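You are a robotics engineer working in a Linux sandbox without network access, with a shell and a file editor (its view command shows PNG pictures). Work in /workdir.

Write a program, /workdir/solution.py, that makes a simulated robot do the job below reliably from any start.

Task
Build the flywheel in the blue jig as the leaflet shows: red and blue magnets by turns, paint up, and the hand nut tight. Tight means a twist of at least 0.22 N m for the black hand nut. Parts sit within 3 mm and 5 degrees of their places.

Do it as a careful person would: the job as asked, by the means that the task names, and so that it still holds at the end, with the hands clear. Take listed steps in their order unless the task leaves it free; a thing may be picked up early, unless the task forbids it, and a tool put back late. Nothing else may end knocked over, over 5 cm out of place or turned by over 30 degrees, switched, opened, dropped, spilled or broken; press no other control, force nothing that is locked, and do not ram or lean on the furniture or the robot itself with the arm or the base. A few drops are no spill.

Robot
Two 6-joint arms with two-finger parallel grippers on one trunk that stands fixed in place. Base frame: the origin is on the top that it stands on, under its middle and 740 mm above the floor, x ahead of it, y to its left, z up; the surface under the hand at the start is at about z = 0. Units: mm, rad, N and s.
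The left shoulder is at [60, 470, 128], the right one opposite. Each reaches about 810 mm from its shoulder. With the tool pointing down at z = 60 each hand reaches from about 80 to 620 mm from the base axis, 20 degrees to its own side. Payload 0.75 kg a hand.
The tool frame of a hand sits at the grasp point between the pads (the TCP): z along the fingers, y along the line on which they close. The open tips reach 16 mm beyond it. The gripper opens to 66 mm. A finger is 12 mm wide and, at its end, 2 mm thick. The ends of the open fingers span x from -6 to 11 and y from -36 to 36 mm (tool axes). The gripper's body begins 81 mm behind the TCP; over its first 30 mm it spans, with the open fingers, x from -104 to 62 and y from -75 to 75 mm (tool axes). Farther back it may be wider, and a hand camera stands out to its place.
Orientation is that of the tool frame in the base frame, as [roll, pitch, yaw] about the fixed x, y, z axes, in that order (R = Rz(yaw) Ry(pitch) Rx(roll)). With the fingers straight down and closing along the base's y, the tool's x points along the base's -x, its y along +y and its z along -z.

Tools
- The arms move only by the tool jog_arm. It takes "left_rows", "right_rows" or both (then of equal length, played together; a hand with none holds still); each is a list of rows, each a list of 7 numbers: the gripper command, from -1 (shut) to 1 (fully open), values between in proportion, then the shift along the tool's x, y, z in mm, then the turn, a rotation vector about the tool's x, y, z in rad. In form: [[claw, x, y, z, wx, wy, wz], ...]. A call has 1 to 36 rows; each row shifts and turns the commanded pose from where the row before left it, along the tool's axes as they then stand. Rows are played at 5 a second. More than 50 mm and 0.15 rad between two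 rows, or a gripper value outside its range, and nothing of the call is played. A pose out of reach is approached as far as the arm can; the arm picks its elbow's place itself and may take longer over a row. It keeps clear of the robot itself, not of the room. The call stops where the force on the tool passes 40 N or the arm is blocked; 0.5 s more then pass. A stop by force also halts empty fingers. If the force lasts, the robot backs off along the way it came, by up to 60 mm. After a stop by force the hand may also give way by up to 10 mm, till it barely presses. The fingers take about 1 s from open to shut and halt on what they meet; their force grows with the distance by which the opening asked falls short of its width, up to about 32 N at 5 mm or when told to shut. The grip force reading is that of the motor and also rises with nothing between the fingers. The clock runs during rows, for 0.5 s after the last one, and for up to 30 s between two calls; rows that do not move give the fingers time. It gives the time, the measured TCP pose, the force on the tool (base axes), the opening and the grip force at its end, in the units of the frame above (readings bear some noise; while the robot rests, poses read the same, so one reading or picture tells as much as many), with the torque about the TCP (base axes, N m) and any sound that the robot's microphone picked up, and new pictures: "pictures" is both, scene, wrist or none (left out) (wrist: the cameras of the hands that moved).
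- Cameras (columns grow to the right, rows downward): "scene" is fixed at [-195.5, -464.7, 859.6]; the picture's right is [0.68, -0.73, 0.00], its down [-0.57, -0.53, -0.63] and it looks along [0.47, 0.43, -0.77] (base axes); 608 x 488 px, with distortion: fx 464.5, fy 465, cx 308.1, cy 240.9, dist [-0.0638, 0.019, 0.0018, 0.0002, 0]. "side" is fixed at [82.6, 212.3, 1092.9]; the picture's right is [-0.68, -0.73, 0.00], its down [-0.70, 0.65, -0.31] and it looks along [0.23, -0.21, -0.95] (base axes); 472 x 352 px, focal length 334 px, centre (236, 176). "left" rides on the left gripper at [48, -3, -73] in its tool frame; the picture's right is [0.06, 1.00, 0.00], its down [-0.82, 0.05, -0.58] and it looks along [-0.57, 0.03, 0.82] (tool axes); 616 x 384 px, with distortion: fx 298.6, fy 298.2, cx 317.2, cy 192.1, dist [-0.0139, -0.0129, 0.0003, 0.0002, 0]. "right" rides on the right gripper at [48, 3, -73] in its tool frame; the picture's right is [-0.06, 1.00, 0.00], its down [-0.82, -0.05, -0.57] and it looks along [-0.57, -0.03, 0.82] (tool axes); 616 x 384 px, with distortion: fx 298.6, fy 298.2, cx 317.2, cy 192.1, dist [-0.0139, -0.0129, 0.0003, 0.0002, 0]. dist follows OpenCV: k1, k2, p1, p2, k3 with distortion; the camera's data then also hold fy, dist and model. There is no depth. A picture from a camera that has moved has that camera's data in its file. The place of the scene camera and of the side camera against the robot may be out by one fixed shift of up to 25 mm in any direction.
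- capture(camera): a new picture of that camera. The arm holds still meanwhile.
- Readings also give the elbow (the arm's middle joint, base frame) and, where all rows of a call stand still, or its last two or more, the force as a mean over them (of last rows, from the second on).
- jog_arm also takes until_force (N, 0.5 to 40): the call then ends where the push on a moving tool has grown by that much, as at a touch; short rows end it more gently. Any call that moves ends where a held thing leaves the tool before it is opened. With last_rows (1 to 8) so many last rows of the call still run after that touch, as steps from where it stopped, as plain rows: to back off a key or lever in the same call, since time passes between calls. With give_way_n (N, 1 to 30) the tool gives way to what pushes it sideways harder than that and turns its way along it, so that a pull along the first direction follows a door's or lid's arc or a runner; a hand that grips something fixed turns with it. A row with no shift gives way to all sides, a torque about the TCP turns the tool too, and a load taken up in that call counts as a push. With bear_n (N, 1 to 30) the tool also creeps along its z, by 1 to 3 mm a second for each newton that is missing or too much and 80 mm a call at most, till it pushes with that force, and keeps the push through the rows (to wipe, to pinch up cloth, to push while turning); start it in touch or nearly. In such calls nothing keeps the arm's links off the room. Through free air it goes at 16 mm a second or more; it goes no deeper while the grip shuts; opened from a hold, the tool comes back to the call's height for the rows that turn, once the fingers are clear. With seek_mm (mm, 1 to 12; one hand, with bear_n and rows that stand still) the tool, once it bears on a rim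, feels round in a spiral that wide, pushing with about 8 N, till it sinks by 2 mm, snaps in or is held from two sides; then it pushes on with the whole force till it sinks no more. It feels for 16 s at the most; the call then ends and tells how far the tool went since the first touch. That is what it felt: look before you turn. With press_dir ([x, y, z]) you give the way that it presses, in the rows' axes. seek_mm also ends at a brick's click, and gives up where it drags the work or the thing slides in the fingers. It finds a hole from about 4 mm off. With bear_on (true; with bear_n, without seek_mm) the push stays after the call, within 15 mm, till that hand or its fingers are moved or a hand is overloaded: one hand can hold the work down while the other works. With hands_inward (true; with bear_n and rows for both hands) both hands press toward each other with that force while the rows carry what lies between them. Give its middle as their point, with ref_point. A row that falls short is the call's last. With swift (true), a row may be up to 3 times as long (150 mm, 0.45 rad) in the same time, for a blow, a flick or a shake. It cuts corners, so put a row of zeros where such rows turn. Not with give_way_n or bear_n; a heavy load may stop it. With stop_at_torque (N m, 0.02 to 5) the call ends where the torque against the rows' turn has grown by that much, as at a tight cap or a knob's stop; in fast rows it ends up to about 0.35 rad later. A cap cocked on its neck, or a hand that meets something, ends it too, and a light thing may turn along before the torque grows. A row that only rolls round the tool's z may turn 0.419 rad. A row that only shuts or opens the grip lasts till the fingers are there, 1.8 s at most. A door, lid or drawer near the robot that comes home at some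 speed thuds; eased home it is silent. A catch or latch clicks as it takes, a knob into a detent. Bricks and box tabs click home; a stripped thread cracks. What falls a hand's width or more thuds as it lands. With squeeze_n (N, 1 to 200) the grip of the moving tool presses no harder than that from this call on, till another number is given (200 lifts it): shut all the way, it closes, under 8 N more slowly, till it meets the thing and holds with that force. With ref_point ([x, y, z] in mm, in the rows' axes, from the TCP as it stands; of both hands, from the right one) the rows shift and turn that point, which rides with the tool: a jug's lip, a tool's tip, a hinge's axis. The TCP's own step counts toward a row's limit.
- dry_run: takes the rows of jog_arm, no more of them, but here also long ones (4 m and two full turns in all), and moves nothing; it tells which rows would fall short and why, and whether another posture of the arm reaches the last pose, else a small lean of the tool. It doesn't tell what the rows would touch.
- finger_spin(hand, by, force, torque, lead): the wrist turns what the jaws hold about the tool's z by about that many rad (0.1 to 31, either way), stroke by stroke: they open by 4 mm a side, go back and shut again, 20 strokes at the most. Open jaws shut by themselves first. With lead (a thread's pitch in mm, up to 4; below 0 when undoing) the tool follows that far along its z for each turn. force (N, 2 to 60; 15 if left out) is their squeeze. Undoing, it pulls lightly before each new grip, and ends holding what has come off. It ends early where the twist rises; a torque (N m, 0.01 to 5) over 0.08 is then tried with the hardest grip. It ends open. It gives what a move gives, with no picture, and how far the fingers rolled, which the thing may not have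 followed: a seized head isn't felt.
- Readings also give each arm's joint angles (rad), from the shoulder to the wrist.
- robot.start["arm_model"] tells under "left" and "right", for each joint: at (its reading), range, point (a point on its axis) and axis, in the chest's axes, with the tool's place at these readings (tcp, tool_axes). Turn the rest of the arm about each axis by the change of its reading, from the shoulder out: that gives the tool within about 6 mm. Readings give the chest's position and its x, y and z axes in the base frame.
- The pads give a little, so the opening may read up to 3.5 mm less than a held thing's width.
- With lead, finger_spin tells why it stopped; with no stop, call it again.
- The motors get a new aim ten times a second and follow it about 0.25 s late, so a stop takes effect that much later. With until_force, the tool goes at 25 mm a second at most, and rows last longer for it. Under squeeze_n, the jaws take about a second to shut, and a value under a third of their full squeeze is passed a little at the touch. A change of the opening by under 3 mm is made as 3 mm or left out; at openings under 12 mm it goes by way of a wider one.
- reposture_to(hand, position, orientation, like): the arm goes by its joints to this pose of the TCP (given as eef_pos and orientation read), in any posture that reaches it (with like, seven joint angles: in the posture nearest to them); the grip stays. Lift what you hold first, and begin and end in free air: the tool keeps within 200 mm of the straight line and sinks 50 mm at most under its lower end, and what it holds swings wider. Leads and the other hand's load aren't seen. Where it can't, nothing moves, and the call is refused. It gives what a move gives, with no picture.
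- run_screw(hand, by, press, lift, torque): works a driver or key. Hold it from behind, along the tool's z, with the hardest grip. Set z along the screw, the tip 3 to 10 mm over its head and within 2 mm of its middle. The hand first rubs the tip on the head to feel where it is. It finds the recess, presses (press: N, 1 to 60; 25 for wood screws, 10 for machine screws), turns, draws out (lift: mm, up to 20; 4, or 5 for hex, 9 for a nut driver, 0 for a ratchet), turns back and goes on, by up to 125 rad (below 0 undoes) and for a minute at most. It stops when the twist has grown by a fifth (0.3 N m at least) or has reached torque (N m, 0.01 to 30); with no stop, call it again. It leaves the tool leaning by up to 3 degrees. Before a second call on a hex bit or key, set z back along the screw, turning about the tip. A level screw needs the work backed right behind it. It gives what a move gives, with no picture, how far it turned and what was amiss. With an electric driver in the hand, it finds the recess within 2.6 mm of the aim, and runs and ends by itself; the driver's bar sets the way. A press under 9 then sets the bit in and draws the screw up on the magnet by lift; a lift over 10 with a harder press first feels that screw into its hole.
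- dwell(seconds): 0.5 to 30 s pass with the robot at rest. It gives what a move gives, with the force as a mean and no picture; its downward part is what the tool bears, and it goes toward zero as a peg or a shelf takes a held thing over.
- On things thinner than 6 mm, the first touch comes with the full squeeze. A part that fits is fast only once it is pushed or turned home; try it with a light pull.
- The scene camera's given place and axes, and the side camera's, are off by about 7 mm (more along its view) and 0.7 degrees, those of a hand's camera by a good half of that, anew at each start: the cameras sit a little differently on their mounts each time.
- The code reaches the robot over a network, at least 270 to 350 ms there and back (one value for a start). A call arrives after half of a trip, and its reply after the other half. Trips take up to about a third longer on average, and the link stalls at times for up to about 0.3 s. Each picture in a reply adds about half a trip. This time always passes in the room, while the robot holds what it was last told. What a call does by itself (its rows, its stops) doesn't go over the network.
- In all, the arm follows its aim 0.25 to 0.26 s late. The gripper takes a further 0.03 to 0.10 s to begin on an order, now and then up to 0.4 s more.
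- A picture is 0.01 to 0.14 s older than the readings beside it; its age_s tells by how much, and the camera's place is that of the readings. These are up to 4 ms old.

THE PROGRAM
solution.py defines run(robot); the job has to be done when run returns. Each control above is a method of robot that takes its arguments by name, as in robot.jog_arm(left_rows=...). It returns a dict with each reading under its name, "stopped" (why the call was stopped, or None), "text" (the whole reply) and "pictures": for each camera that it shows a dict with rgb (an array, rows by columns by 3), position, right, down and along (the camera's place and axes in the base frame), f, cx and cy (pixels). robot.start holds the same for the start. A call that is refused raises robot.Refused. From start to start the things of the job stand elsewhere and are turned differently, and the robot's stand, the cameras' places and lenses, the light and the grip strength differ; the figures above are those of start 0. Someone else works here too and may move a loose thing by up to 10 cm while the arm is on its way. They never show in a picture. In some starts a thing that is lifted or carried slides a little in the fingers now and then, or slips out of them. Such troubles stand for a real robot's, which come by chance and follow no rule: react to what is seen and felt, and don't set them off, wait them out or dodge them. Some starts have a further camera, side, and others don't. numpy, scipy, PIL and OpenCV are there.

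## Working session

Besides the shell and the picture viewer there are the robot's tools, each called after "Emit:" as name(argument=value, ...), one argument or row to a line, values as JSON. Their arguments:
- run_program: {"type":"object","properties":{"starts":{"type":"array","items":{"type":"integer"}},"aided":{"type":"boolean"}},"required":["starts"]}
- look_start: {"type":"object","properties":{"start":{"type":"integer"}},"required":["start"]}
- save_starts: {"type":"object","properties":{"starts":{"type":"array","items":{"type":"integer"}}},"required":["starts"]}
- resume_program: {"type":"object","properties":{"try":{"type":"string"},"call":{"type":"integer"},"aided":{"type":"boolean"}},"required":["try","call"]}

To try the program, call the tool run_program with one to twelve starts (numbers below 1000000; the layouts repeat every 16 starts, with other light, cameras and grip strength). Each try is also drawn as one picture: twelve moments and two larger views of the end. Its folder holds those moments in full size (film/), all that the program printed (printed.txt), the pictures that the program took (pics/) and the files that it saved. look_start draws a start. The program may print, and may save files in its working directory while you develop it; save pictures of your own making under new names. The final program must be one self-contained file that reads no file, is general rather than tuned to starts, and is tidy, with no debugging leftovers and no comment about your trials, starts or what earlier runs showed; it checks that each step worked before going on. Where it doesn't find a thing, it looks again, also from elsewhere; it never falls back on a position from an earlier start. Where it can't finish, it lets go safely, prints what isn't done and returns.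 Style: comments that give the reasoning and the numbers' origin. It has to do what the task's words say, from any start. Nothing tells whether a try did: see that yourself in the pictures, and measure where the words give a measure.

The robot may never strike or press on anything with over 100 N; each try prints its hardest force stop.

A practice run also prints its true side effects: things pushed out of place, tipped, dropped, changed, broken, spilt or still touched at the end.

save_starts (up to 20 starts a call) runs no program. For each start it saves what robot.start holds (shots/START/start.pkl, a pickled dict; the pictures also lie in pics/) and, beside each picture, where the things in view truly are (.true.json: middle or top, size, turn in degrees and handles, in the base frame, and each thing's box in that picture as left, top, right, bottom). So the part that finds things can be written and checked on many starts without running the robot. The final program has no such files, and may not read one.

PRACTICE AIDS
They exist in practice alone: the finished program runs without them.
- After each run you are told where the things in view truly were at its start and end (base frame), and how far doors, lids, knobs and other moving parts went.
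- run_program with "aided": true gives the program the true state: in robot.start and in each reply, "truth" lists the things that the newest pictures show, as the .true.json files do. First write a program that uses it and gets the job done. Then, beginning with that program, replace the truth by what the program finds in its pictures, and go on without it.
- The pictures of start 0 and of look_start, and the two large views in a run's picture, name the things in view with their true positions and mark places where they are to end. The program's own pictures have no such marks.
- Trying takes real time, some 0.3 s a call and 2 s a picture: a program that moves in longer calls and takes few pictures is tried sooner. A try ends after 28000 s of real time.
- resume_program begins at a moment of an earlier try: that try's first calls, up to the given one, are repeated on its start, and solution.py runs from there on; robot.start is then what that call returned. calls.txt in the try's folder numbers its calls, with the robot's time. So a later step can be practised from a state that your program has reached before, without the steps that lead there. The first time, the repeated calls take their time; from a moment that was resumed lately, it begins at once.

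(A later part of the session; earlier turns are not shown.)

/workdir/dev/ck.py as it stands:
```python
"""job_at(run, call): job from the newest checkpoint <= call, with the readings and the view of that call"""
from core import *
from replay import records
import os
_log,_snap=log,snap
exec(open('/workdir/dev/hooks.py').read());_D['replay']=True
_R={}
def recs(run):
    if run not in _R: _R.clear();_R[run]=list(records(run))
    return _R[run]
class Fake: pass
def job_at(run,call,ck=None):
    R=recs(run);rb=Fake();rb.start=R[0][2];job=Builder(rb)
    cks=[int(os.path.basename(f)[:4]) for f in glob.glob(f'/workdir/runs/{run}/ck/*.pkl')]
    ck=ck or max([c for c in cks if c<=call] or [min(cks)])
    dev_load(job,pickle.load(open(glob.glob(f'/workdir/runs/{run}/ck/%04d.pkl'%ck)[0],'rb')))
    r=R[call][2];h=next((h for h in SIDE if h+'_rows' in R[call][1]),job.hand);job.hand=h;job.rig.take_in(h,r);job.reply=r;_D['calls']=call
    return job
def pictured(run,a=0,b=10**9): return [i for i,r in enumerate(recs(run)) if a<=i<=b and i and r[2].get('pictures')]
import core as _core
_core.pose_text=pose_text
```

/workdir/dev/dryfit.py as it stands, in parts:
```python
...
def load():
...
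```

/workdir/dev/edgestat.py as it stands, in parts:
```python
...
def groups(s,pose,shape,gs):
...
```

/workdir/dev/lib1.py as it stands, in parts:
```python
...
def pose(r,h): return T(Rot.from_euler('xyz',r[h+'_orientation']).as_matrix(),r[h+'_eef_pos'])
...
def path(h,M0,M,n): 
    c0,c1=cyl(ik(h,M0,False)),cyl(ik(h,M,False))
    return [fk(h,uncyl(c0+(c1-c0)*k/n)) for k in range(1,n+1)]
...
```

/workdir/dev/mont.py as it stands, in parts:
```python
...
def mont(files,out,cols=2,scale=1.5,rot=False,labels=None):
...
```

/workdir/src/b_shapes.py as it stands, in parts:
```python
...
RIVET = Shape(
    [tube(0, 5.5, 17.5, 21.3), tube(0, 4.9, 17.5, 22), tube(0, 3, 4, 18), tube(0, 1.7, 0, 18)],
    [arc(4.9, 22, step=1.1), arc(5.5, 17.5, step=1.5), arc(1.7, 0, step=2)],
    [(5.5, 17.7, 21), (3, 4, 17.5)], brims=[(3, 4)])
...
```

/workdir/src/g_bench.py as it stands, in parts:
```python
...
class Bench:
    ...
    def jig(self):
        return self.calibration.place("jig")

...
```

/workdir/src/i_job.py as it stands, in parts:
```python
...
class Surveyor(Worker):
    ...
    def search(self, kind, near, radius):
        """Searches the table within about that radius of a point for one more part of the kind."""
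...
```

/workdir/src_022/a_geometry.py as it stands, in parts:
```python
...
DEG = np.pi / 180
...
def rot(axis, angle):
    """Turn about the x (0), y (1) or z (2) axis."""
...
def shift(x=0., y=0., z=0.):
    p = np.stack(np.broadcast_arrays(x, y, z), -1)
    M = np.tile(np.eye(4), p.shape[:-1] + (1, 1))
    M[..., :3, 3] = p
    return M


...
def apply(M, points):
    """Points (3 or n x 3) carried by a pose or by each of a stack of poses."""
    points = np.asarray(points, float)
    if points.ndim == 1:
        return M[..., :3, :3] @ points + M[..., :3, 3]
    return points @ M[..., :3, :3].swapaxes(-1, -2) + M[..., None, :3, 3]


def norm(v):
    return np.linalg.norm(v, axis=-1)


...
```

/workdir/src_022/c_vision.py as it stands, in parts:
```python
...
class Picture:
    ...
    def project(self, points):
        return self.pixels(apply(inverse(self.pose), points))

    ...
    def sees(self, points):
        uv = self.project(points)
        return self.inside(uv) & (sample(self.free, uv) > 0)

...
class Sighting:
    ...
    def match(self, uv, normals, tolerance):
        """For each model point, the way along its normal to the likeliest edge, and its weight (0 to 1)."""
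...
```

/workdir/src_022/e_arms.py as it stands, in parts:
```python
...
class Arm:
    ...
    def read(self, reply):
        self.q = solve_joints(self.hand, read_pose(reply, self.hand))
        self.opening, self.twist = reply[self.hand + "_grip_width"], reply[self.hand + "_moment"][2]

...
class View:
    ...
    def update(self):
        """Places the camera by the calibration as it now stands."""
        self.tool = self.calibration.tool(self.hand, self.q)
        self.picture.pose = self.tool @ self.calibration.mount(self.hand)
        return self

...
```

```bash
cd /workdir/dev; export OMP_NUM_THREADS=1; python3 - <<'E'
from ck import *
R=recs('022_start119')
for i in (459,460,461,462,473,474):
    n,kw,r=R[i]
    print(i,n,{k:(np.round(v,3).tolist() if 'rows' in k else v) for k,v in kw.items()})
    print(r['text'][:900].replace('\n',' | '))
    print()
E
awk '$1>=405 && $1<=440' /workdir/runs/022_start119/out.txt | grep -v "truth" | cut -c1-150
```

```text
459 jog_arm {'left_rows': [[-1.0, 0.0, 0.0, 0.0, 0.0, 0.0, 0.025], [-1.0, 0.0, 0.0, 0.0, 0.0, 0.0, 0.0]]}
time_s: 1431.3 | left_eef_pos: [274.5, 68.4, 98.7] | left_orientation: [3.089, -0.044, 2.374] | left_contact_force: [-2.4, 4.1, -0.4] | left_moment: [-0.14, -0.39, 0.53] | left_grip_width: 31.3 | left_gripper_force: 28.0 | left_joint angles: [1.096, 0.424, 0.0, 1.414, -0.037, 1.363, 0.335] | left_elbow: [140.9, 311.9, 377.2] | right_eef_pos: [294.7, -471.1, 199.0] | right_orientation: [-3.107, -0.004, -3.138] | right_contact_force: [0.5, -1.1, 0.2] | right_moment: [-0.01, 0.02, 0.01] | right_grip_width: 65.9 | right_gripper_force: 0.1 | right_joint angles: [0.024, -0.403, 0.0, 2.07, -0.035, 1.48, 0.023] | right_elbow: [-3.1, -471.9, 427.0] | left joints allow a turn about the tool's z of: [3.316, -2.793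] | chest position: [0.1, 0.2, 128.1] | chest axes: [[1.0, 0.0, 0.0], [0.0, 1.0, 0.0], [0.0, 0.0, 1.0]]

460 jog_arm {'left_rows': [[-1.0, 0.0, 0.0, 0.0, 0.0, 0.0, 0.025], [-1.0, 0.0, 0.0, 0.0, 0.0, 0.0, 0.0]]}
time_s: 1432.5 | left_eef_pos: [274.6, 68.5, 98.7] | left_orientation: [3.089, -0.044, 2.349] | left_contact_force: [-2.5, 3.3, 0.8] | left_moment: [-0.12, -0.44, 0.51] | left_grip_width: 31.3 | left_gripper_force: 27.8 | left_joint angles: [1.096, 0.424, 0.0, 1.414, -0.037, 1.363, 0.311] | left_elbow: [140.9, 311.9, 377.2] | right_eef_pos: [294.7, -471.1, 199.0] | right_orientation: [-3.107, -0.004, -3.138] | right_contact_force: [-0.1, -0.3, 0.4] | right_moment: [-0.03, -0.05, -0.02] | right_grip_width: 65.9 | right_gripper_force: 0.2 | right_joint angles: [0.024, -0.403, 0.0, 2.07, -0.035, 1.48, 0.023] | right_elbow: [-3.1, -471.9, 427.0] | left joints allow a turn about the tool's z of: [3.316, -2.793] | chest position: [0.1, 0.2, 128.1] | chest axes: [[1.0, 0.0, 0.0], [0.0, 1.0, 0.0], [0.0, 0.0, 1.0]]

461 jog_arm {'left_rows': [[0.439, 0.0, 0.0, 0.0, 0.0, 0.0, 0.0]]}
time_s: 1434.1 | left_eef_pos: [274.1, 68.3, 98.7] | left_orientation: [3.091, -0.046, 2.346] | left_contact_force: [-1.6, 4.0, -1.3] | left_mean force: [-3.0, 5.46, -1.59] | left_moment: [-0.11, -0.16, -0.01] | left_grip_width: 47.2 | left_gripper_force: 0.0 | left_joint angles: [1.096, 0.424, 0.0, 1.414, -0.035, 1.365, 0.307] | left_elbow: [140.9, 311.9, 377.2] | left hand out of reach, approached as far as the arm can: row 1 (row 1: the arm can't take that pose from this posture; short by 0.0 mm and 0.052 rad) | right_eef_pos: [294.7, -471.1, 199.0] | right_orientation: [-3.107, -0.004, -3.138] | right_contact_force: [-0.4, -0.2, 0.2] | right_mean force: [0.1, 0.24, -0.07] | right_moment: [0.0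, 0.0, -0.04] | right_grip_width: 65.9 | right_gripper_force: 0.0 | right_joint angles: [0.024, -0.403, 0.0, 2.07, -0.035, 1.48, 0.023] | right_elbow: [-3.1, -471.9, 427.0] | left joints allow a turn about the tool's z of: [3.316, -2.6

462 jog_arm {'left_rows': [[0.439, -0.719, 0.064, -7.704, 0.004, -0.014, -0.001], [0.439, 0.338, 0.396, -7.183, -0.0, -0.0, -0.001], [0.439, 0.284, 0.328, -5.947, -0.0, -0.0, -0.001], [0.439, 0.146, 0.164, -2.96, -0.0, -0.0, -0.0]]}
time_s: 1435.8 | left_eef_pos: [274.3, 68.8, 111.2] | left_orientation: [3.088, -0.056, 2.348] | left_contact_force: [1.3, -0.7, -5.3] | left_moment: [-0.2, -0.12, -0.02] | left_grip_width: 47.2 | left_gripper_force: 0.1 | left_joint angles: [1.096, 0.419, 0.0, 1.379, -0.035, 1.414, 0.307] | left_elbow: [141.0, 313.0, 377.9] | right_eef_pos: [294.7, -471.1, 199.0] | right_orientation: [-3.107, -0.004, -3.138] | right_contact_force: [-0.1, 0.0, -0.2] | right_moment: [0.05, 0.0, -0.03] | right_grip_width: 65.9 | right_gripper_force: 0.1 | right_joint angles: [0.024, -0.403, 0.0, 2.07, -0.035, 1.48, 0.023] | right_elbow: [-3.1, -471.9, 427.0] | left joints allow a turn about the tool's z of: [3.316, -2.618] | chest position: [0.1, 0.2, 128.1] | chest axes: [[1.0, 0.0, 0.0], [0.0, 1.0, 0.0], [0.0, 0.0, 1.0]]

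473 jog_arm {'left_rows': [[-1.0, 0.0, 0.0, 0.0, 0.0, 0.0, 0.025], [-1.0, 0.0, 0.0, 0.0, 0.0, 0.0, 0.0]]}
time_s: 1457.7 | left_eef_pos: [275.3, 64.7, 98.3] | left_orientation: [3.14, 0.058, -1.89] | left_contact_force: [-2.7, 2.8, -0.9] | left_moment: [-0.31, -0.16, 0.57] | left_grip_width: 31.1 | left_gripper_force: 27.9 | left_joint angles: [1.1, 0.424, 0.0, 1.414, -0.04, 1.346, 2.36] | left_elbow: [141.0, 312.0, 376.9] | right_eef_pos: [294.7, -471.1, 199.0] | right_orientation: [-3.107, -0.004, -3.138] | right_contact_force: [-0.3, -0.4, -0.8] | right_moment: [-0.01, 0.0, -0.04] | right_grip_width: 65.9 | right_gripper_force: 0.0 | right_joint angles: [0.024, -0.403, 0.0, 2.07, -0.035, 1.48, 0.023] | right_elbow: [-3.1, -471.9, 427.0] | left joints allow a turn about the tool's z of: [5.236, -0.698] | chest position: [0.1, 0.2, 128.1] | chest axes: [[1.0, 0.0, 0.0], [0.0, 1.0, 0.0], [0.0, 0.0, 1.0]]

474 jog_arm {'left_rows': [[0.439, 0.0, 0.0, 0.0, 0.0, 0.0, 0.0]]}
time_s: 1459.4 | left_eef_pos: [275.3, 65.0, 98.4] | left_orientation: [3.138, 0.059, -1.892] | left_contact_force: [-2.7, 7.0, -1.8] | left_mean force: [-2.89, 6.37, -1.57] | left_moment: [-0.25, 0.0, 0.0] | left_grip_width: 47.0 | left_gripper_force: 0.1 | left_joint angles: [1.1, 0.424, 0.0, 1.414, -0.04, 1.347, 2.358] | left_elbow: [141.0, 312.0, 376.9] | left hand out of reach, approached as far as the arm can: row 1 (row 1: the arm can't take that pose from this posture; short by 0.0 mm and 0.052 rad) | right_eef_pos: [294.7, -471.1, 199.0] | right_orientation: [-3.107, -0.004, -3.138] | right_contact_force: [-0.3, -0.5, -0.3] | right_mean force: [-0.02, -0.1, -0.09] | right_moment: [0.01, -0.01, -0.03] | right_grip_width: 65.9 | right_gripper_force: 0.0 | right_joint angles: [0.024, -0.403, 0.0, 2.07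, -0.035, 1.48, 0.023] | right_elbow: [-3.1, -471.9, 427.0] | left joints allow a turn about the tool's z of: [5.411, -0.6

405 1329    turned 5.23 twist 0.03
408 1335 ~     move 2 miss [-0.3 1.4 0.1|-0.0 0.1 -0.2] dq [ 1.7 -4.6  7.1 -2.1 -2.4  6.1] way [-1.  1. -1.  1.  1. -1.] w 47.0
408 1335    stroke 2 [-0.3 1.4 0.1|-0.0 0.1 -0.2] nut 4.1
409 1337    grip 31.1 of 34.5
410 1343    turned 5.22 twist 0.06
413 1349 ~     move 2 miss [0.1 -0.4 -0.5|-0.1 -0.1 -0.2] dq [-0.8 -0.   1.6  1.5 -4.2  2.3] way [ 1. -1.  0.  0.  1. -1.] w 48.1
413 1349    stroke 3 [0.0 -0.3 -0.6|-0.1 -0.1 -0.2] nut 3.1
414 1350    grip 31.1 of 34.5
415 1354    turned 5.24 twist 0.07
418 1361 ~     move 2 miss [0.4 0.0 0.5|-0.3 -0.1 0.0] dq [ 0.9 -4.   4.4 -0.2 -6.5  0.3] way [-1.  1. -1.  1.  1. -1.] w 47.0
418 1361    stroke 4 [0.4 0.0 0.6|-0.3 -0.2 0.0] nut 2.0
419 1362    grip 31.1 of 34.5
420 1371    turned 5.25 twist 0.03
423 1377 ~     move 2 miss [-0.9 1.0 -0.2|0.1 0.0 0.2] dq [-0.9 -2.7  5.1  0.4 -0.2 -4. ] way [ 1. -1.  1. -1.  1. -1.] w 47.0
423 1377    stroke 5 [-0.9 1.0 -0.2|0.1 0.0 0.2] nut 1.0
424 1379    grip 31.1 of 34.5
425 1385    turned 5.24 twist 0.06
428 1392 ~     move 2 miss [0.6 -0.5 0.4|-0.2 -0.0 0.2] dq [ 1.1 -0.  -1.3 -0.8 -1.8 -2.4] way [-1.  1. -1.  1. -1. -1.] w 48.1
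428 1392    stroke 6 [0.6 -0.5 0.4|-0.2 -0.0 0.2] nut 0.0
429 1393    grip 31.3 of 34.5
431 1397 ~    twist 0.07 q6 -0.989
432 1398 ~    twist 0.21 q6 -0.976
433 1399 ~    twist 0.18 q6 -0.958
434 1401 ~    twist 0.23 q6 -0.929
435 1402 ~    twist 0.26 q6 -0.904
436 1403 ~    twist 0.22 q6 -0.888
437 1404 ~    twist 0.25 q6 -0.862
438 1406 ~    twist 0.28 q6 -0.839
439 1407 ~    twist 0.26 q6 -0.810
440 1408 ~    twist 0.30 q6 -0.789
```

```bash
cd /workdir/runs; ls 022_start119; ls 022_start119/film | head -20; cat 022_start119/printed.txt | head -20; ls; ls ../dev; df -h /workdir | tail -1
```

```text
calls.txt
ck
film
film.png
out.txt
pics
printed.txt
replies.pkl
snaps
solution.py
00_0s.png
01_39s.png
02_94s.png
03_145s.png
04_241s.png
05_341s.png
06_526s.png
07_732s.png
08_956s.png
09_1130s.png
10_1322s.png
11_1471s.png
The flywheel is built and the nut is tight.
t 1470.9 cpu 116 MB 242
002_start0
003_start0
004_start0
005_start0
006_start1
006_start14
006_start2
006_start3
006_start4
006_start5
007_start0
007_start10
007_start11
007_start12
007_start13
007_start15
007_start6
007_start7
007_start8
007_start9
008_start0
008_start1
008_start3
008_start5
009_start0
009_start1
009_start3
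010_start0
011_start0
011_start10
011_start12
011_start8
012_start0
012_start12
012_start14
013_start0
013_start10
013_start12
013_start15
013_start8
014_start0
014_start10
014_start11
014_start12
014_start8
014_start9
015_start0
015_start10
015_start12
015_start13
015_start8
016_start0
016_start13
016_start8
017_start100
017_start101
017_start102
017_start103
017_start104
017_start109
017_start110
017_start111
017_start96
017_start97
017_start98
017_start99
018_start100
018_start101
018_start102
018_start103
018_start104
018_start109
018_start110
018_start111
018_start96
018_start97
018_start98
018_start99
019_start0
020_start0
020_start1
020_start2
020_start3
021_start1
021_start2
022_start112
022_start113
022_start114
022_start115
022_start116
022_start117
022_start118
022_start119
022_start121
022_start125
022_start126
022_start127
__pycache__
a.py
agit.py
agit2.py
bench0.pkl
bench1.pkl
bench10.pkl
bench11.pkl
bench12.pkl
bench13.pkl
bench14.pkl
bench15.pkl
bench2.pkl
bench3.pkl
bench4.pkl
bench5.pkl
bench6.pkl
bench7.pkl
bench8.pkl
bench9.pkl
cageeval.py
cal1.py
cal2.py
ck.py
ckstat.py
cl.py
core.py
cov.py
dbg1.py
dryfit.py
ed.py
edgestat.py
eng.py
exp12.py
exs.py
feeleval.py
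feelset.py
fuzz.py
heights.py
hooks.py
hops.py
kin.py
lagfit.py
lagfit2.py
lagfit3.py
leaf.py
lg.sh
lib0.py
lib1.py
m2.py
m3.py
m4.py
m5.py
m6.py
meas.py
mont.py
mv.py
mvstat.py
off.py
pfit.py
pic.py
plan2.py
plantest.py
pops.py
prep.py
rd.py
rel.py
replay.py
rescan.py
revstat.py
rivset.py
show.py
sn.py
stiff.py
sv.py
t.py
t1.py
t2.py
t3.py
t4.py
t5.py
tr.py
x_nut.py
/dev/vda        252G   13G   69G  16% /
```

```bash
cd /workdir/runs; for d in 022_*; do echo $d $(grep -E "truth .*bar" $d/out.txt | tail -1 | cut -c1-120); done; grep -E "truth" 022_start119/out.txt | tail -22 | cut -c1-140
```

```text
022_start112
022_start113
022_start114
022_start115
022_start116
022_start117
022_start118
022_start119
022_start121
022_start125
022_start126
022_start127 428 1476 ~ truth clamp bar [270.0, 61.0, 68.0] yaw 89.0 tilt 0
271 899 ~       truth blue magnet [104.0, -71.0, 31.0] yaw -150.0 tilt 90
272 907 ~       truth blue magnet [104.0, -69.0, 58.0] yaw 50.0 tilt 1
273 909 ~       truth blue magnet [102.0, -68.0, 27.0] yaw 50.0 tilt 1
274 912 ~       truth blue magnet [104.0, -69.0, 12.0] yaw 50.0 tilt 1
275 914 ~       truth blue magnet [103.0, -69.0, 12.0] yaw 50.0 tilt 0
284 951 ~       truth blue magnet [103.0, -67.0, 39.0] yaw 50.0 tilt 0
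285 956 ~       truth blue magnet [302.0, 96.0, 88.0] yaw 47.0 tilt 1
286 959 ~       truth blue magnet [305.0, 92.0, 83.0] yaw 47.0 tilt 1
287 962 ~       truth blue magnet [305.0, 93.0, 74.0] yaw 46.0 tilt 0
288 964 ~       truth red magnet [272.0, 106.0, 48.0] yaw 88.0 tilt 0
288 964 ~       truth blue magnet [305.0, 91.0, 65.0] yaw 45.0 tilt 1
288 964 ~       truth blue magnet [236.0, 27.0, 48.0] yaw -138.0 tilt 0
288 964 ~       truth blue magnet [303.0, 25.0, 48.0] yaw -47.0 tilt 0
288 964 ~       truth red magnet [317.0, 58.0, 48.0] yaw -2.0 tilt 0
289 966 ~       truth blue magnet [305.0, 92.0, 65.0] yaw 45.0 tilt 0
290 967 ~       truth blue magnet [305.0, 91.0, 48.0] yaw 43.0 tilt 0
384 1266 ~       truth blue magnet [238.0, 94.0, 48.0] yaw 133.0 tilt 0
430 1396 ~       truth magnet cage [270.0, 59.0, 47.0] yaw -47.0 tilt 0
440 1408 ~       truth blue magnet [302.0, 25.0, 48.0] yaw -47.0 tilt 0
445 1414 ~       truth red magnet [268.0, 12.0, 48.0] yaw -92.0 tilt 0
451 1422 ~       truth red magnet [223.0, 61.0, 48.0] yaw 178.0 tilt 0
455 1426 ~       truth blue magnet [302.0, 24.0, 48.0] yaw -48.0 tilt 0
```

```bash
cd /workdir; ls shots | head -40; python3 - <<'E'
import json,glob
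for s in (2,):
    for f in glob.glob(f'/workdir/shots/{s}/pics/*scene*.true.json')+glob.glob(f'/workdir/shots/{s}/*scene*.true.json'):
        d=json.load(open(f))
        for t in (d if isinstance(d,list) else d.get('things',d)): print(t)
E
grep -E "TROUBLE|SEARCH|REVIEW|TAKE OUT|CRASH|PART|found|marks" runs/022_start114/out.txt | grep -v "~" | cut -c1-140 | head -70
```

```text
0
1
10
11
12
13
14
15
2
3
4
5
6
7
8
9
{'name': 'flywheel cup', 'centre': [218.0, -15.0, 17.0], 'size': [111.0, 111.0, 34.0], 'yaw': 82.0, 'tilt': 0, 'foot_top_z': [0.0, 34.0], 'box': [305, 216, 356, 245]}
{'name': 'flywheel hub', 'centre': [473.0, -144.0, 12.0], 'size': [72.0, 72.0, 24.0], 'yaw': 160.0, 'tilt': 0, 'foot_top_z': [0.0, 24.0], 'box': [418, 256, 459, 279]}
{'name': 'steel rivet', 'centre': [521.0, -563.0, 11.0], 'size': [11.0, 11.0, 22.0], 'yaw': 140.0, 'tilt': 0, 'foot_top_z': [0.0, 22.0], 'box': [419, 378, 429, 398]}
{'name': 'steel rivet', 'centre': [233.0, -337.0, 7.0], 'size': [11.0, 11.0, 22.0], 'yaw': -152.0, 'tilt': 61, 'foot_top_z': [-5.0, 18.0], 'box': [272, 282, 281, 290]}
{'name': 'steel rivet', 'centre': [403.0, -587.0, 11.0], 'size': [11.0, 11.0, 22.0], 'yaw': 157.0, 'tilt': 0, 'foot_top_z': [0.0, 22.0], 'box': [312, 369, 322, 388]}
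{'name': 'steel rivet', 'centre': [177.0, -362.0, 11.0], 'size': [11.0, 11.0, 22.0], 'yaw': 71.0, 'tilt': 0, 'foot_top_z': [0.0, 22.0], 'box': [233, 279, 240, 292]}
{'name': 'steel rivet', 'centre': [149.0, -628.0, 11.0], 'size': [11.0, 11.0, 22.0], 'yaw': -55.0, 'tilt': 0, 'foot_top_z': [0.0, 22.0], 'box': [110, 346, 120, 364]}
{'name': 'steel rivet', 'centre': [205.0, -242.0, 11.0], 'size': [11.0, 11.0, 22.0], 'yaw': 20.0, 'tilt': 0, 'foot_top_z': [0.0, 22.0], 'box': [279, 259, 285, 271]}
{'name': 'magnet cage', 'centre': [250.0, 187.0, 13.0], 'size': [103.0, 103.0, 26.0], 'yaw': 39.0, 'tilt': 0, 'foot_top_z': [0.0, 26.0], 'box': [348, 202, 390, 222]}
{'name': 'red magnet', 'centre': [169.0, -301.0, 12.0], 'size': [8.0, 33.0, 24.0], 'yaw': -18.0, 'tilt': 0, 'foot_top_z': [0.0, 24.0], 'box': [242, 264, 257, 281]}
{'name': 'blue magnet', 'centre': [200.0, -474.0, 12.0], 'size': [8.0, 33.0, 24.0], 'yaw': -135.0, 'tilt': 0, 'foot_top_z': [0.0, 24.0], 'box': [210, 302, 220, 326]}
{'name': 'red magnet', 'centre': [309.0, -352.0, 17.0], 'size': [8.0, 33.0, 24.0], 'yaw': 0.0, 'tilt': 0, 'foot_top_z': [5.0, 29.0], 'box': [308, 281, 318, 298]}
{'name': 'blue magnet', 'centre': [233.0, -378.0, 16.0], 'size': [8.0, 33.0, 24.0], 'yaw': -88.0, 'tilt': 18, 'foot_top_z': [0.0, 33.0], 'box': [252, 281, 274, 300]}
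{'name': 'red magnet', 'centre': [357.0, -310.0, 12.0], 'size': [8.0, 33.0, 24.0], 'yaw': -31.0, 'tilt': 0, 'foot_top_z': [0.0, 24.0], 'box': [343, 280, 359, 294]}
{'name': 'blue magnet', 'centre': [351.0, -408.0, 17.0], 'size': [8.0, 33.0, 24.0], 'yaw': 0.0, 'tilt': 0, 'foot_top_z': [5.0, 29.0], 'box': [321, 297, 332, 317]}
{'name': 'red magnet', 'centre': [393.0, -352.0, 17.0], 'size': [8.0, 33.0, 24.0], 'yaw': 0.0, 'tilt': 0, 'foot_top_z': [5.0, 29.0], 'box': [359, 287, 370, 307]}
30 137 PART cup 0.52 (211.3 -14.7 -0.5 t0.0 h170.0) ('right', 0.4)
42 202 PART hub 0.64 (467.6 -145.3 -0.0 t0.0 h130.2) ('right', 0.2)
44 212    marks [0.33 0.28 0.28 0.28]
56 245 PART rivet 0.60 (395.9 -587.0 -0.0 t0.0 h0.0) ('right', 0.0)
58 257    marks [0.06 0.06 0.07 0.06]
58 257 SEARCH rivet [ 395.9  -587.04   11.  ] 120
63 274   found rivet 0.53 (318.0 -593.8 2.3 t80.0 h0.0)
65 283    marks [0.17 0.22 0.06 0.08]
65 283 PART rivet 1.22 (317.5 -599.3 1.9 t80.0 h8.8) ('right', 5.7)
67 296    marks [0.23 0.22 0.18 0.15]
78 330 PART rivet 2.00 (174.5 -170.1 2.3 t80.0 h180.0) ('right', 5.7)
81 348    marks [0.25 0.25 0.26 0.25]
89 374 PART rivet 2.00 (164.5 -170.4 0.0 t0.0 h-100.0) ('right', 0.0)
91 383    marks [0.27 0.27 0.46 0.39]
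104 415 PART rivet 0.58 (198.4 -243.0 -0.0 t0.0 h0.0) ('right', 0.3)
106 426    marks [0.21 0.21 0.29 0.24]
119 457 PART rivet 0.57 (142.2 -625.7 -0.0 t0.0 h0.0) ('right', 0.1)
121 470    marks [0.21 0.21 0.33 0.28]
133 505 PART rivet 0.50 (169.8 -362.6 -0.0 t0.0 h0.0) ('right', 0.9)
135 518    marks [0.24 0.2  0.2  0.2 ]
148 551 PART rivet 0.47 (269.8 -502.4 -0.0 t0.0 h0.0) ('right', 0.2)
150 561    marks [0.16 0.09]
150 561 SEARCH rivet [ 269.76 -502.42   11.  ] 120
153 570   found rivet 0.52 (511.7 -561.0 -0.0 t0.0 h0.0)
155 580    marks [0.21 0.21 0.3  0.26]
155 580 PART rivet 1.30 (513.2 -563.8 0.0 t0.5 h-0.1) ('right', 0.2)
157 592    marks [0.21 0.21 0.34 0.28]
170 625 PART rivet 0.44 (204.0 -481.7 -0.0 t0.0 h0.0) ('right', 2.2)
172 638    marks [0.12 0.1  0.14]
172 638 SEARCH rivet [ 203.98 -481.71   11.  ] 120
178 662   found rivet 0.48 (250.9 -410.7 16.3 t80.0 h-96.0)
180 670    marks [0.1  0.07 0.09]
180 670   found rivet 0.47 (184.4 -463.5 -0.0 t0.0 h0.0)
183 686    marks [0.04 0.05 0.04]
183 686   found rivet 0.46 (230.7 -425.3 -0.0 t0.0 h0.0)
186 700    marks [0.08 0.07 0.05]
186 700   found rivet 0.43 (397.2 -402.4 5.0 t0.0 h0.0)
189 715    marks [0.04 0.04 0.04 0.06]
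189 715   found rivet 0.41 (513.8 -562.3 -0.0 t0.0 h0.0)
190 719   found rivet 0.41 (232.3 -330.6 5.0 t0.0 h0.0)
191 723   found rivet 0.40 (300.3 -423.4 5.0 t0.0 h0.0)
193 733    marks [0.08 0.06 0.05 0.04]
193 733   found rivet 0.38 (399.5 -421.0 -0.0 t0.0 h0.0)
195 742    marks [0.07 0.08 0.06]
195 742   found rivet 0.37 (231.8 -318.6 -0.0 t0.0 h0.0)
197 750    marks [0.09 0.05 0.04]
197 750   found rivet 0.37 (222.9 -339.3 -0.0 t0.0 h0.0)
199 758    marks [0.1  0.09]
199 758 SEARCH rivet [ 313.58 -190.63    0.  ] 600
201 764   found rivet 0.56 (277.8 -174.4 34.0 t0.0 h0.0)
203 773    marks [0.08 0.12 0.07 0.11]
218 842   found rivet 0.69 (319.0 -193.5 58.0 t0.0 h0.0)
220 850    marks [0.11]
232 912   found rivet 0.50 (309.0 -228.1 34.0 t0.0 h0.0)
234 922    marks [0.07 0.1  0.1  0.12]
237 936   found rivet 0.48 (381.6 -134.6 16.3 t80.0 h96.0)
239 947    marks [0.05]
239 947   found rivet 0.47 (317.2 -186.0 60.3 t80.0 h72.0)
241 956    marks [0.14 0.1  0.37 0.2 ]
241 956 PART rivet 1.37 (313.9 -193.9 80.5 t178.3 h-142.2) ('right', 9.5)
242 964 SEARCH rivet [ 313.54 -194.03   69.47] 120
249 994   found rivet 0.49 (312.6 -208.0 58.0 t0.0 h0.0)
251 1003    marks [0.11 0.1  0.11]
251 1003   found rivet 0.46 (371.2 -268.9 16.3 t80.0 h0.0)
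253 1011    marks [0.08 0.09 0.08 0.07]
253 1011   found rivet 0.45 (245.5 -340.9 5.0 t0.0 h0.0)
255 1021    marks [0.15 0.12 0.13 0.12]
255 1021 SEARCH rivet [ 313.58 -190.63    0.  ] 600
269 1087   found rivet 0.53 (421.6 -485.1 2.3 t80.0 h48.0)
271 1096    marks [0.08 0.03]
```

```bash
cd /workdir/dev; cat sn.py pic.py lg.sh rivset.py; cat core.py
```

```text
"""sn.py RUN pattern [cols] [size]: montage of snaps"""
import sys,glob,cv2,os,re
from mont import mont
fs=[f for r in sorted(glob.glob(f'/workdir/runs/{sys.argv[1]}')) for f in sorted(glob.glob(r+'/snaps/*.jpg')) if re.search(sys.argv[2],os.path.basename(f))]
cols=int(sys.argv[3]) if len(sys.argv)>3 else 4;size=int(sys.argv[4]) if len(sys.argv)>4 else 400
ims=[cv2.imread(f) for f in fs][:36]
mont([cv2.resize(i,None,fx=size/max(i.shape[:2]),fy=size/max(i.shape[:2]),interpolation=cv2.INTER_AREA) for i in ims],'/tmp/m.png',cols,1,labels=[f.split('start')[-1].split('/')[0]+':'+os.path.basename(f)[:-4] for f in fs]);print(len(fs))
"""pic.py RUN n1,n2,.. [cols] [scale] [x0 y0 x1 y1]: recorded hand pictures"""
from replay import *
from mont import mont
ns=[int(x) for x in sys.argv[2].split(',')];ims=[];lab=[]
for n,(name,kw,r) in enumerate(records(sys.argv[1])):
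    if n in ns:
        for k,p in (r.get('pictures') or {}).items():
            im=p['rgb'][::-1,::-1,::-1]
            if len(sys.argv)>5: a=[int(x) for x in sys.argv[5:9]];im=im[a[1]:a[3],a[0]:a[2]]
            ims.append(im.copy());lab.append(f'{n} {k}')
mont(ims,'/tmp/m.png',int(sys.argv[3]) if len(sys.argv)>3 else 2,float(sys.argv[4]) if len(sys.argv)>4 else 1.3,labels=lab)
#!/bin/bash
# lg.sh RUN [from_call] [to_call] [regex to drop]
awk -v a=${2:-0} -v b=${3:-99999} '$1>=a && $1<=b' /workdir/runs/$1*/out.txt | grep -v " ~    \(  *move\| *searched\| *marks\| *twist\)" | grep -v "measure\|  part \| jig 0\|TROUBLE" | grep -v "${4:-XXXX}" | cut -c1-${W:-150}
from ck import *
import re
out=[]
for run in sorted(glob.glob('/workdir/runs/018_*')):
    nm=os.path.basename(run);lines=open(run+'/out.txt').read().split('\n');R=recs(nm)
    for i,l in enumerate(lines):
        m=re.match(r'(\d+) \d+    marks \[(.*)\]',l)
        if m and 'fit rivet' in lines[i-1]:
            marks=np.array(m[2].split(),float);k=marks.argmax();j=i-len(marks)+k;mark=marks.max()
        elif re.match(r'\d+ \d+    plan cost',l) and 'fit rivet' in lines[i-1]: j=i-1;mark=float(lines[j].split()[4]);k=-1
        else: continue
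        if mark<.2: continue
        n=int(lines[j].split()[0]);f=re.search(r'\((\S+) (\S+) (\S+) t(\S+) h(\S+)\) \[(.*)\]',lines[j]);x,y,z,t,h=map(float,f.groups()[:5])
        job=job_at(nm,n);v=job.rig.view.update();kind=KINDS['rivet']
        cands=[shift(x,y,z)@rot(2,a*DEG)@rot(1,t*DEG) for a in (range(0,360,6) if t>3 else [0])]
        near=[p for p in job.bench.loose if p.kind is kind and norm(p.pose[:2,3]-(x,y))<30];but=min(near,key=lambda p:norm(p.pose[:2,3]-(x,y)),default=None)
        s=v.sighting(RIVET,job.bench.screens(np.array([x,y,z]),but));pose=max(cands,key=lambda p:s.slide(p,.1)[0]);mid=apply(pose,RIVET.middle)
        ok=job.bench.possible(kind,pose,but)
        T=[t for t in R[n][2].get('truth',[]) if 'rivet' in t['name'] and 'rack' not in t['name']];d=min([norm(np.array(t['centre'])-mid) for t in T],default=99)
        pts=np.vstack([arc(3,22,step=3)[:,:3],arc(3,17.5,step=3)[:,:3]]+[arc(3,z,step=3)[:,:3] for z in (6,10,14)]);pts=pts[s.unhidden(pose,pts)]
        uv=v.picture.project(apply(pose,pts));st=1
        out.append((nm[9:],n,k,mark,t,d,ok,*job.bench.dev,st))
pickle.dump(out,open('/tmp/riv.pkl','wb'))
real=[o for o in out if o[5]<7];print(len(real),'real; rejected:');[print('   %s:%d k%d mark %.2f t%.0f d%.0f %s ov %.2f gap %.1f steel %.2f'%o) for o in real if not o[6] or o[9]<.7]
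false=[o for o in out if o[5]>=7];print(len(false),'false; accepted:');[print('   %s:%d k%d mark %.2f t%.0f d%.0f %s ov %.2f gap %.1f steel %.2f'%o) for o in false if o[6]]
print('real ov',np.sort([o[7] for o in real])[-12:],'gap',np.sort([o[8] for o in real])[-6:])
import glob,sys,pickle,time
sys.path.insert(0,'/workdir/dev')
DEV_LIMITS={}
def log(*a,**k): pass
def snap(*a,**k): pass
for _f in sorted(glob.glob('/workdir/src/[a-z]_*.py')): exec(compile(''.join('\n' if l.rstrip().endswith('#FINAL') else l for l in open(_f)),_f,'exec'))
from mont import mont
np.set_printoptions(precision=2,suppress=True,linewidth=190)
RUNS={s:glob.glob(f'/workdir/runs/00[67]_start{s}/log.pkl')[0] for s in range(16)}
def load(run):
    d=pickle.load(open(RUNS[run] if isinstance(run,int) else glob.glob(f'/workdir/runs/{run}*/log.pkl')[0],'rb'))
    return d if isinstance(d,dict) else dict(log=d)
def overlay(items,scale=3,crop=True,pad=10,gamma=1):
    """items: (sighting, pose[, colour])"""
    pic=items[0][0].picture;im=cv2.resize((255*(pic.rgb[...,::-1]/255.)**gamma).astype(np.uint8),None,fx=scale,fy=scale,interpolation=cv2.INTER_CUBIC);U=[]
    for it in items:
        s,pose=it[:2];uv=s.drawn(pose,s.edges(pose))[0];U.append((uv+.5)*scale-.5)
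        for u,ok in zip(U[-1],s.usable(uv)):
            if abs(u).max()<1e4 and ok: cv2.circle(im,(int(round(u[0])),int(round(u[1]))),1,it[2] if len(it)>2 else (0,0,255),-1)
    if crop and sum(map(len,U)):
        U=np.vstack(U);x0,y0=np.maximum(U.min(0)-pad*scale,0).astype(int);x1,y1=np.maximum(U.max(0)+pad*scale,0).astype(int)
        if im[y0:y1,x0:x1].size: im=im[y0:y1,x0:x1]
    return np.ascontiguousarray(im[::-1,::-1])
def tiles(ims,out='/tmp/m.png',cols=6,size=300,labels=None):
    mont([cv2.resize(i,None,fx=size/max(i.shape[:2]),fy=size/max(i.shape[:2]),interpolation=cv2.INTER_AREA) for i in ims],out,cols,1,labels=labels)
def reading(r,hand):
    M=np.eye(4);M[:3,:3]=Rotation.from_euler('xyz',r[hand+'_orientation']).as_matrix();M[:3,3]=r[hand+'_eef_pos'];return M
def prepared(s):
    d=pickle.load(open(f'/tmp/prep{s}.pkl','rb'))
    for v in d['views']: v['p']=p=Picture(v['data']);p.pose=v['cam'];p.free=v['free']
    return d
```

```bash
cd /workdir/dev; export OMP_NUM_THREADS=1; cat > crops.py <<'E'
"""crops.py RUN x y z [half mm] [maxdist] [from] [to]: crops round a point (calibrated frame) in all hand pictures"""
from ck import *
run=sys.argv[1];P=np.array(sys.argv[2:5],float);half=float(sys.argv[5]) if len(sys.argv)>5 else 30;far=float(sys.argv[6]) if len(sys.argv)>6 else 260
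a=int(sys.argv[7]) if len(sys.argv)>7 else 0;b=int(sys.argv[8]) if len(sys.argv)>8 else 10**9
ims=[];lab=[]
for n in pictured(run,a,b):
    try: job=job_at(run,n)
    except Exception as e: continue
    v=job.rig.view
    if v is None: continue
    v.update();p=v.picture;d=norm(P-p.pose[:3,3])
    if d>far or not p.sees(P[None])[0]: continue
    uv=p.project(P);r=int(half*p.focal[0]/d)
    im=cv2.getRectSubPix(p.rgb[...,::-1],(2*r,2*r),tuple(map(float,uv)))
    ims.append(cv2.resize(im,(300,300),interpolation=cv2.INTER_CUBIC)[::-1,::-1].copy());lab.append('%d d%.0f'%(n,d))
print(len(ims));mont(ims[:24],'/tmp/m.png',6,1,labels=lab)
E
python3 crops.py 022_start114 227 -337 7 28 230 0 330
```

```text
25
```

View /tmp/m.png

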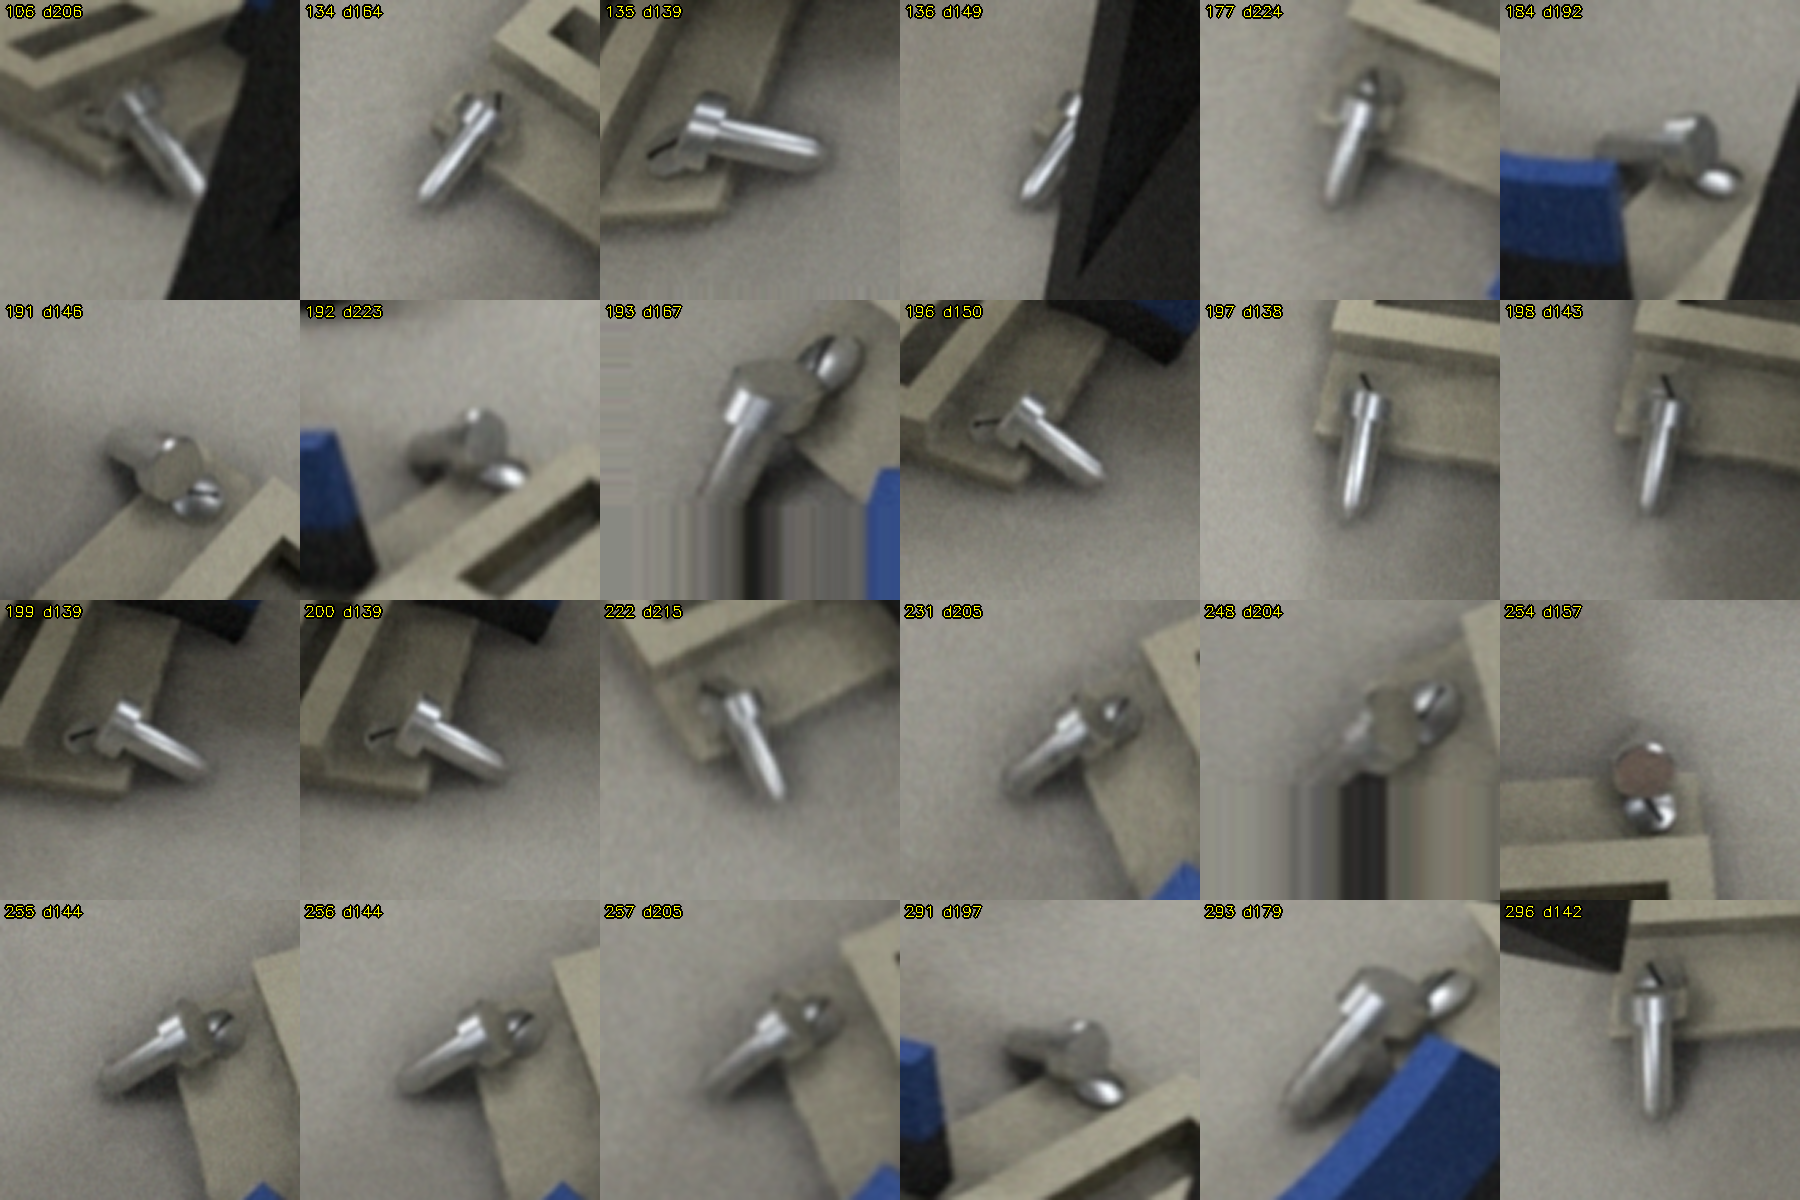

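```bash
cd /workdir/dev; export OMP_NUM_THREADS=1; cat > rivev.py <<'E'
"""collects rivet examinations: views, bench state, truth -> /workdir/dev/rivev.pkl"""
from ck import *
import re
out=[]
for run in sorted(glob.glob('/workdir/runs/018_*')+glob.glob('/workdir/runs/022_*')):
    nm=os.path.basename(run);lines=[l for l in open(run+'/out.txt').read().split('\n') if ' ~ ' not in l];R=recs(nm)
    job0=job_at(nm,max(int(os.path.basename(f)[:4]) for f in glob.glob(run+'/ck/*.pkl')))
    # shift of truth against calibrated frame, by the seated cup
    cups=[t['centre'] for r in R[60:] for t in r[2].get('truth') or [] if 'cup' in t['name'] and abs(t['centre'][2]-47)<1.5]
    if not cups: continue
    off=np.r_[np.median(cups,0)[:2]-job0.bench.jig()[:2,3],0]
    for i,l in enumerate(lines):
        m=re.match(r'(\d+) \d+ (  found|PART) rivet (\S+) \((\S+) (\S+) (\S+) t(\S+) h(\S+)\)',l)
        if not m: continue
        calls=[];j=i+1
        while j<len(lines) and re.match(r'\d+ \d+    (fit rivet|marks)',lines[j]):
            n=int(lines[j].split()[0])
            if n not in calls: calls.append(n)
            j+=1
        if not calls: continue
        x,y,z,t,h=map(float,m.groups()[3:]);pose=shift(x,y,z)@rot(2,h*DEG)@rot(1,t*DEG);mid=apply(pose,RIVET.middle)
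        T={tuple(t['centre']):t for n in calls for t in R[n][2].get('truth') or [] if t['name']=='steel rivet'}
        T=[t for t in T.values() if norm((np.array(t['centre'])-off-job0.bench.jig()[:3,3])[:2])>31 or abs(t['centre'][2]-33)>2]
        near=min(T,key=lambda t:norm(np.array(t['centre'])-off-mid),default=None)
        d=norm(np.array(near['centre'])-off-mid) if near else 99
        mk=re.search(r'marks \[(.*)\]',lines[j-1]);mark=np.array(mk[1].split(),float).max() if mk else max(float(q.split()[4]) for q in lines[i+1:j])
        out.append(dict(run=nm,calls=calls,pose=pose,kind=m[2].strip(),lik=float(m[3]),d=d,truth=near and (np.array(near['centre'])-off,near['tilt'],near['yaw']),mark=mark,two=bool(mk)))
    print(nm,off,len(out))
pickle.dump(out,open('rivev.pkl','wb'))
E
python3 rivev.py; python3 - <<'E'
import pickle,numpy as np
E=pickle.load(open('/workdir/dev/rivev.pkl','rb'))
real=[e for e in E if e['d']<18];false=[e for e in E if e['d']>=18]
print(len(real),len(false))
print(np.sort([round(e['mark'],2) for e in real]))
print(np.sort([round(e['mark'],2) for e in false]))
for e in real:
    if e['mark']<.22: print(e['run'],e['calls'],e['kind'],'d%.0f'%e['d'],e['mark'],e['truth'])
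E
```

```text
018_start100 [-2.43 -2.57  0.  ] 11
018_start101 [-5.74  0.23  0.  ] 23
018_start102 [-4.95  0.5   0.  ] 29
018_start103 [-3.11  0.38  0.  ] 33
018_start104 [ 0.96 -1.56  0.  ] 41
018_start109 [-0.73  1.05  0.  ] 47
018_start110 [-3.02  3.01  0.  ] 90
018_start111 [ 1.81 -0.93  0.  ] 98
018_start96 [-4.69  2.96  0.  ] 132
018_start97 [-2.82  1.65  0.  ] 150
018_start98 [5.22 0.78 0.  ] 158
018_start99 [ 4.75 -0.17  0.  ] 216
022_start112 [-4.24  2.81  0.  ] 237
022_start113 [-1.03  1.85  0.  ] 243
022_start114 [6.42 0.63 0.  ] 311
022_start115 [ 3.87 -0.97  0.  ] 338
022_start116 [-2.58 -2.46  0.  ] 350
022_start117 [-6.72  1.28  0.  ] 360
022_start118 [-6.16 -0.07  0.  ] 366
022_start119 [-4.85  0.91  0.  ] 372
022_start121 [-5.3   6.24  0.  ] 378
022_start125 [-0.07 -0.31  0.  ] 431
022_start126 [-3.05  2.72  0.  ] 442
022_start127 [ 1.72 -0.42  0.  ] 448
194 254
[0.07 0.1  0.1  0.12 0.13 0.18 0.2  0.2  0.22 0.22 0.22 0.22 0.23 0.23
 0.23 0.23 0.24 0.24 0.24 0.24 0.25 0.26 0.27 0.27 0.28 0.29 0.29 0.29
 0.3  0.3  0.3  0.3  0.31 0.31 0.31 0.32 0.32 0.32 0.32 0.33 0.33 0.33
 0.33 0.33 0.33 0.33 0.33 0.33 0.33 0.33 0.33 0.34 0.34 0.34 0.34 0.34
 0.34 0.35 0.35 0.35 0.36 0.36 0.36 0.36 0.36 0.36 0.37 0.37 0.37 0.37
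 0.37 0.38 0.38 0.38 0.38 0.38 0.39 0.39 0.39 0.39 0.39 0.4  0.4  0.4
 0.41 0.41 0.41 0.41 0.41 0.42 0.42 0.42 0.42 0.42 0.42 0.42 0.42 0.42
 0.43 0.43 0.43 0.43 0.43 0.43 0.43 0.43 0.43 0.43 0.43 0.44 0.44 0.44
 0.44 0.44 0.44 0.45 0.45 0.45 0.45 0.45 0.45 0.45 0.45 0.46 0.46 0.46
 0.46 0.46 0.46 0.46 0.46 0.46 0.47 0.47 0.47 0.47 0.48 0.48 0.48 0.48
 0.48 0.48 0.49 0.49 0.49 0.49 0.49 0.49 0.49 0.49 0.5  0.51 0.51 0.51
 0.51 0.52 0.52 0.52 0.52 0.52 0.52 0.53 0.53 0.53 0.53 0.53 0.53 0.53
 0.54 0.54 0.54 0.55 0.55 0.57 0.57 0.57 0.58 0.58 0.6  0.6  0.6  0.62
 0.62 0.62 0.63 0.65 0.65 0.66 0.66 0.66 0.72 0.73 0.76 0.8 ]
[0.03 0.03 0.03 0.05 0.05 0.05 0.06 0.06 0.07 0.07 0.07 0.07 0.07 0.08
 0.08 0.08 0.08 0.08 0.08 0.08 0.08 0.08 0.09 0.09 0.09 0.09 0.09 0.09
 0.09 0.1  0.1  0.1  0.1  0.1  0.1  0.1  0.1  0.11 0.11 0.11 0.11 0.11
 0.11 0.11 0.11 0.11 0.11 0.11 0.11 0.11 0.11 0.11 0.12 0.12 0.12 0.12
 0.12 0.12 0.12 0.12 0.13 0.13 0.13 0.13 0.13 0.13 0.13 0.13 0.13 0.13
 0.13 0.13 0.13 0.13 0.13 0.13 0.13 0.14 0.14 0.14 0.14 0.14 0.14 0.14
 0.14 0.14 0.15 0.15 0.15 0.15 0.15 0.15 0.15 0.15 0.15 0.15 0.15 0.15
 0.15 0.15 0.15 0.15 0.15 0.16 0.16 0.16 0.16 0.16 0.16 0.16 0.16 0.16
 0.16 0.16 0.16 0.17 0.17 0.17 0.17 0.17 0.17 0.17 0.17 0.17 0.18 0.18
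 0.18 0.18 0.18 0.18 0.18 0.19 0.19 0.19 0.19 0.19 0.19 0.19 0.2  0.2
 0.2  0.2  0.2  0.2  0.2  0.2  0.2  0.2  0.21 0.21 0.21 0.21 0.21 0.21
 0.22 0.22 0.22 0.22 0.22 0.22 0.22 0.22 0.23 0.23 0.23 0.23 0.23 0.24
 0.24 0.24 0.24 0.25 0.25 0.25 0.25 0.25 0.26 0.26 0.26 0.26 0.26 0.26
 0.27 0.27 0.27 0.27 0.27 0.27 0.28 0.28 0.28 0.28 0.29 0.29 0.29 0.29
 0.29 0.3  0.3  0.3  0.3  0.3  0.31 0.31 0.31 0.31 0.32 0.33 0.33 0.33
 0.33 0.33 0.33 0.34 0.34 0.34 0.35 0.35 0.35 0.36 0.37 0.38 0.39 0.4
 0.41 0.42 0.43 0.43 0.45 0.45 0.45 0.45 0.46 0.46 0.46 0.48 0.49 0.5
 0.51 0.51 0.51 0.53 0.53 0.55 0.58 0.62 0.63 0.64 0.65 0.7  0.71 0.72
 0.73 0.73]
018_start100 [73, 74] PART d1 0.12 (array([178.43385923,  55.57271575,  11.        ]), 0, -89.0)
018_start99 [225, 226] PART d15 0.2 (array([  33.25439655, -134.82896886,    4.        ]), 80, -74.0)
022_start114 [57, 58] PART d1 0.07 (array([ 396.57757124, -587.629451  ,   11.        ]), 0, 157.0)
022_start114 [198, 199] found d5 0.1 (array([ 226.57757124, -338.629451  ,    7.        ]), 61, -152.0)
022_start114 [364, 365] found d8 0.13 (array([ 226.57757124, -338.629451  ,    7.        ]), 61, -152.0)
022_start114 [381, 382] found d11 0.1 (array([ 226.57757124, -338.629451  ,    7.        ]), 61, -152.0)
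022_start125 [118, 119] PART d2 0.18 (array([ 481.07281713, -171.68583913,   11.        ]), 0, -82.0)
022_start125 [294, 295] PART d3 0.2 (array([ 481.07281713, -171.68583913,   11.        ]), 0, -82.0)
```

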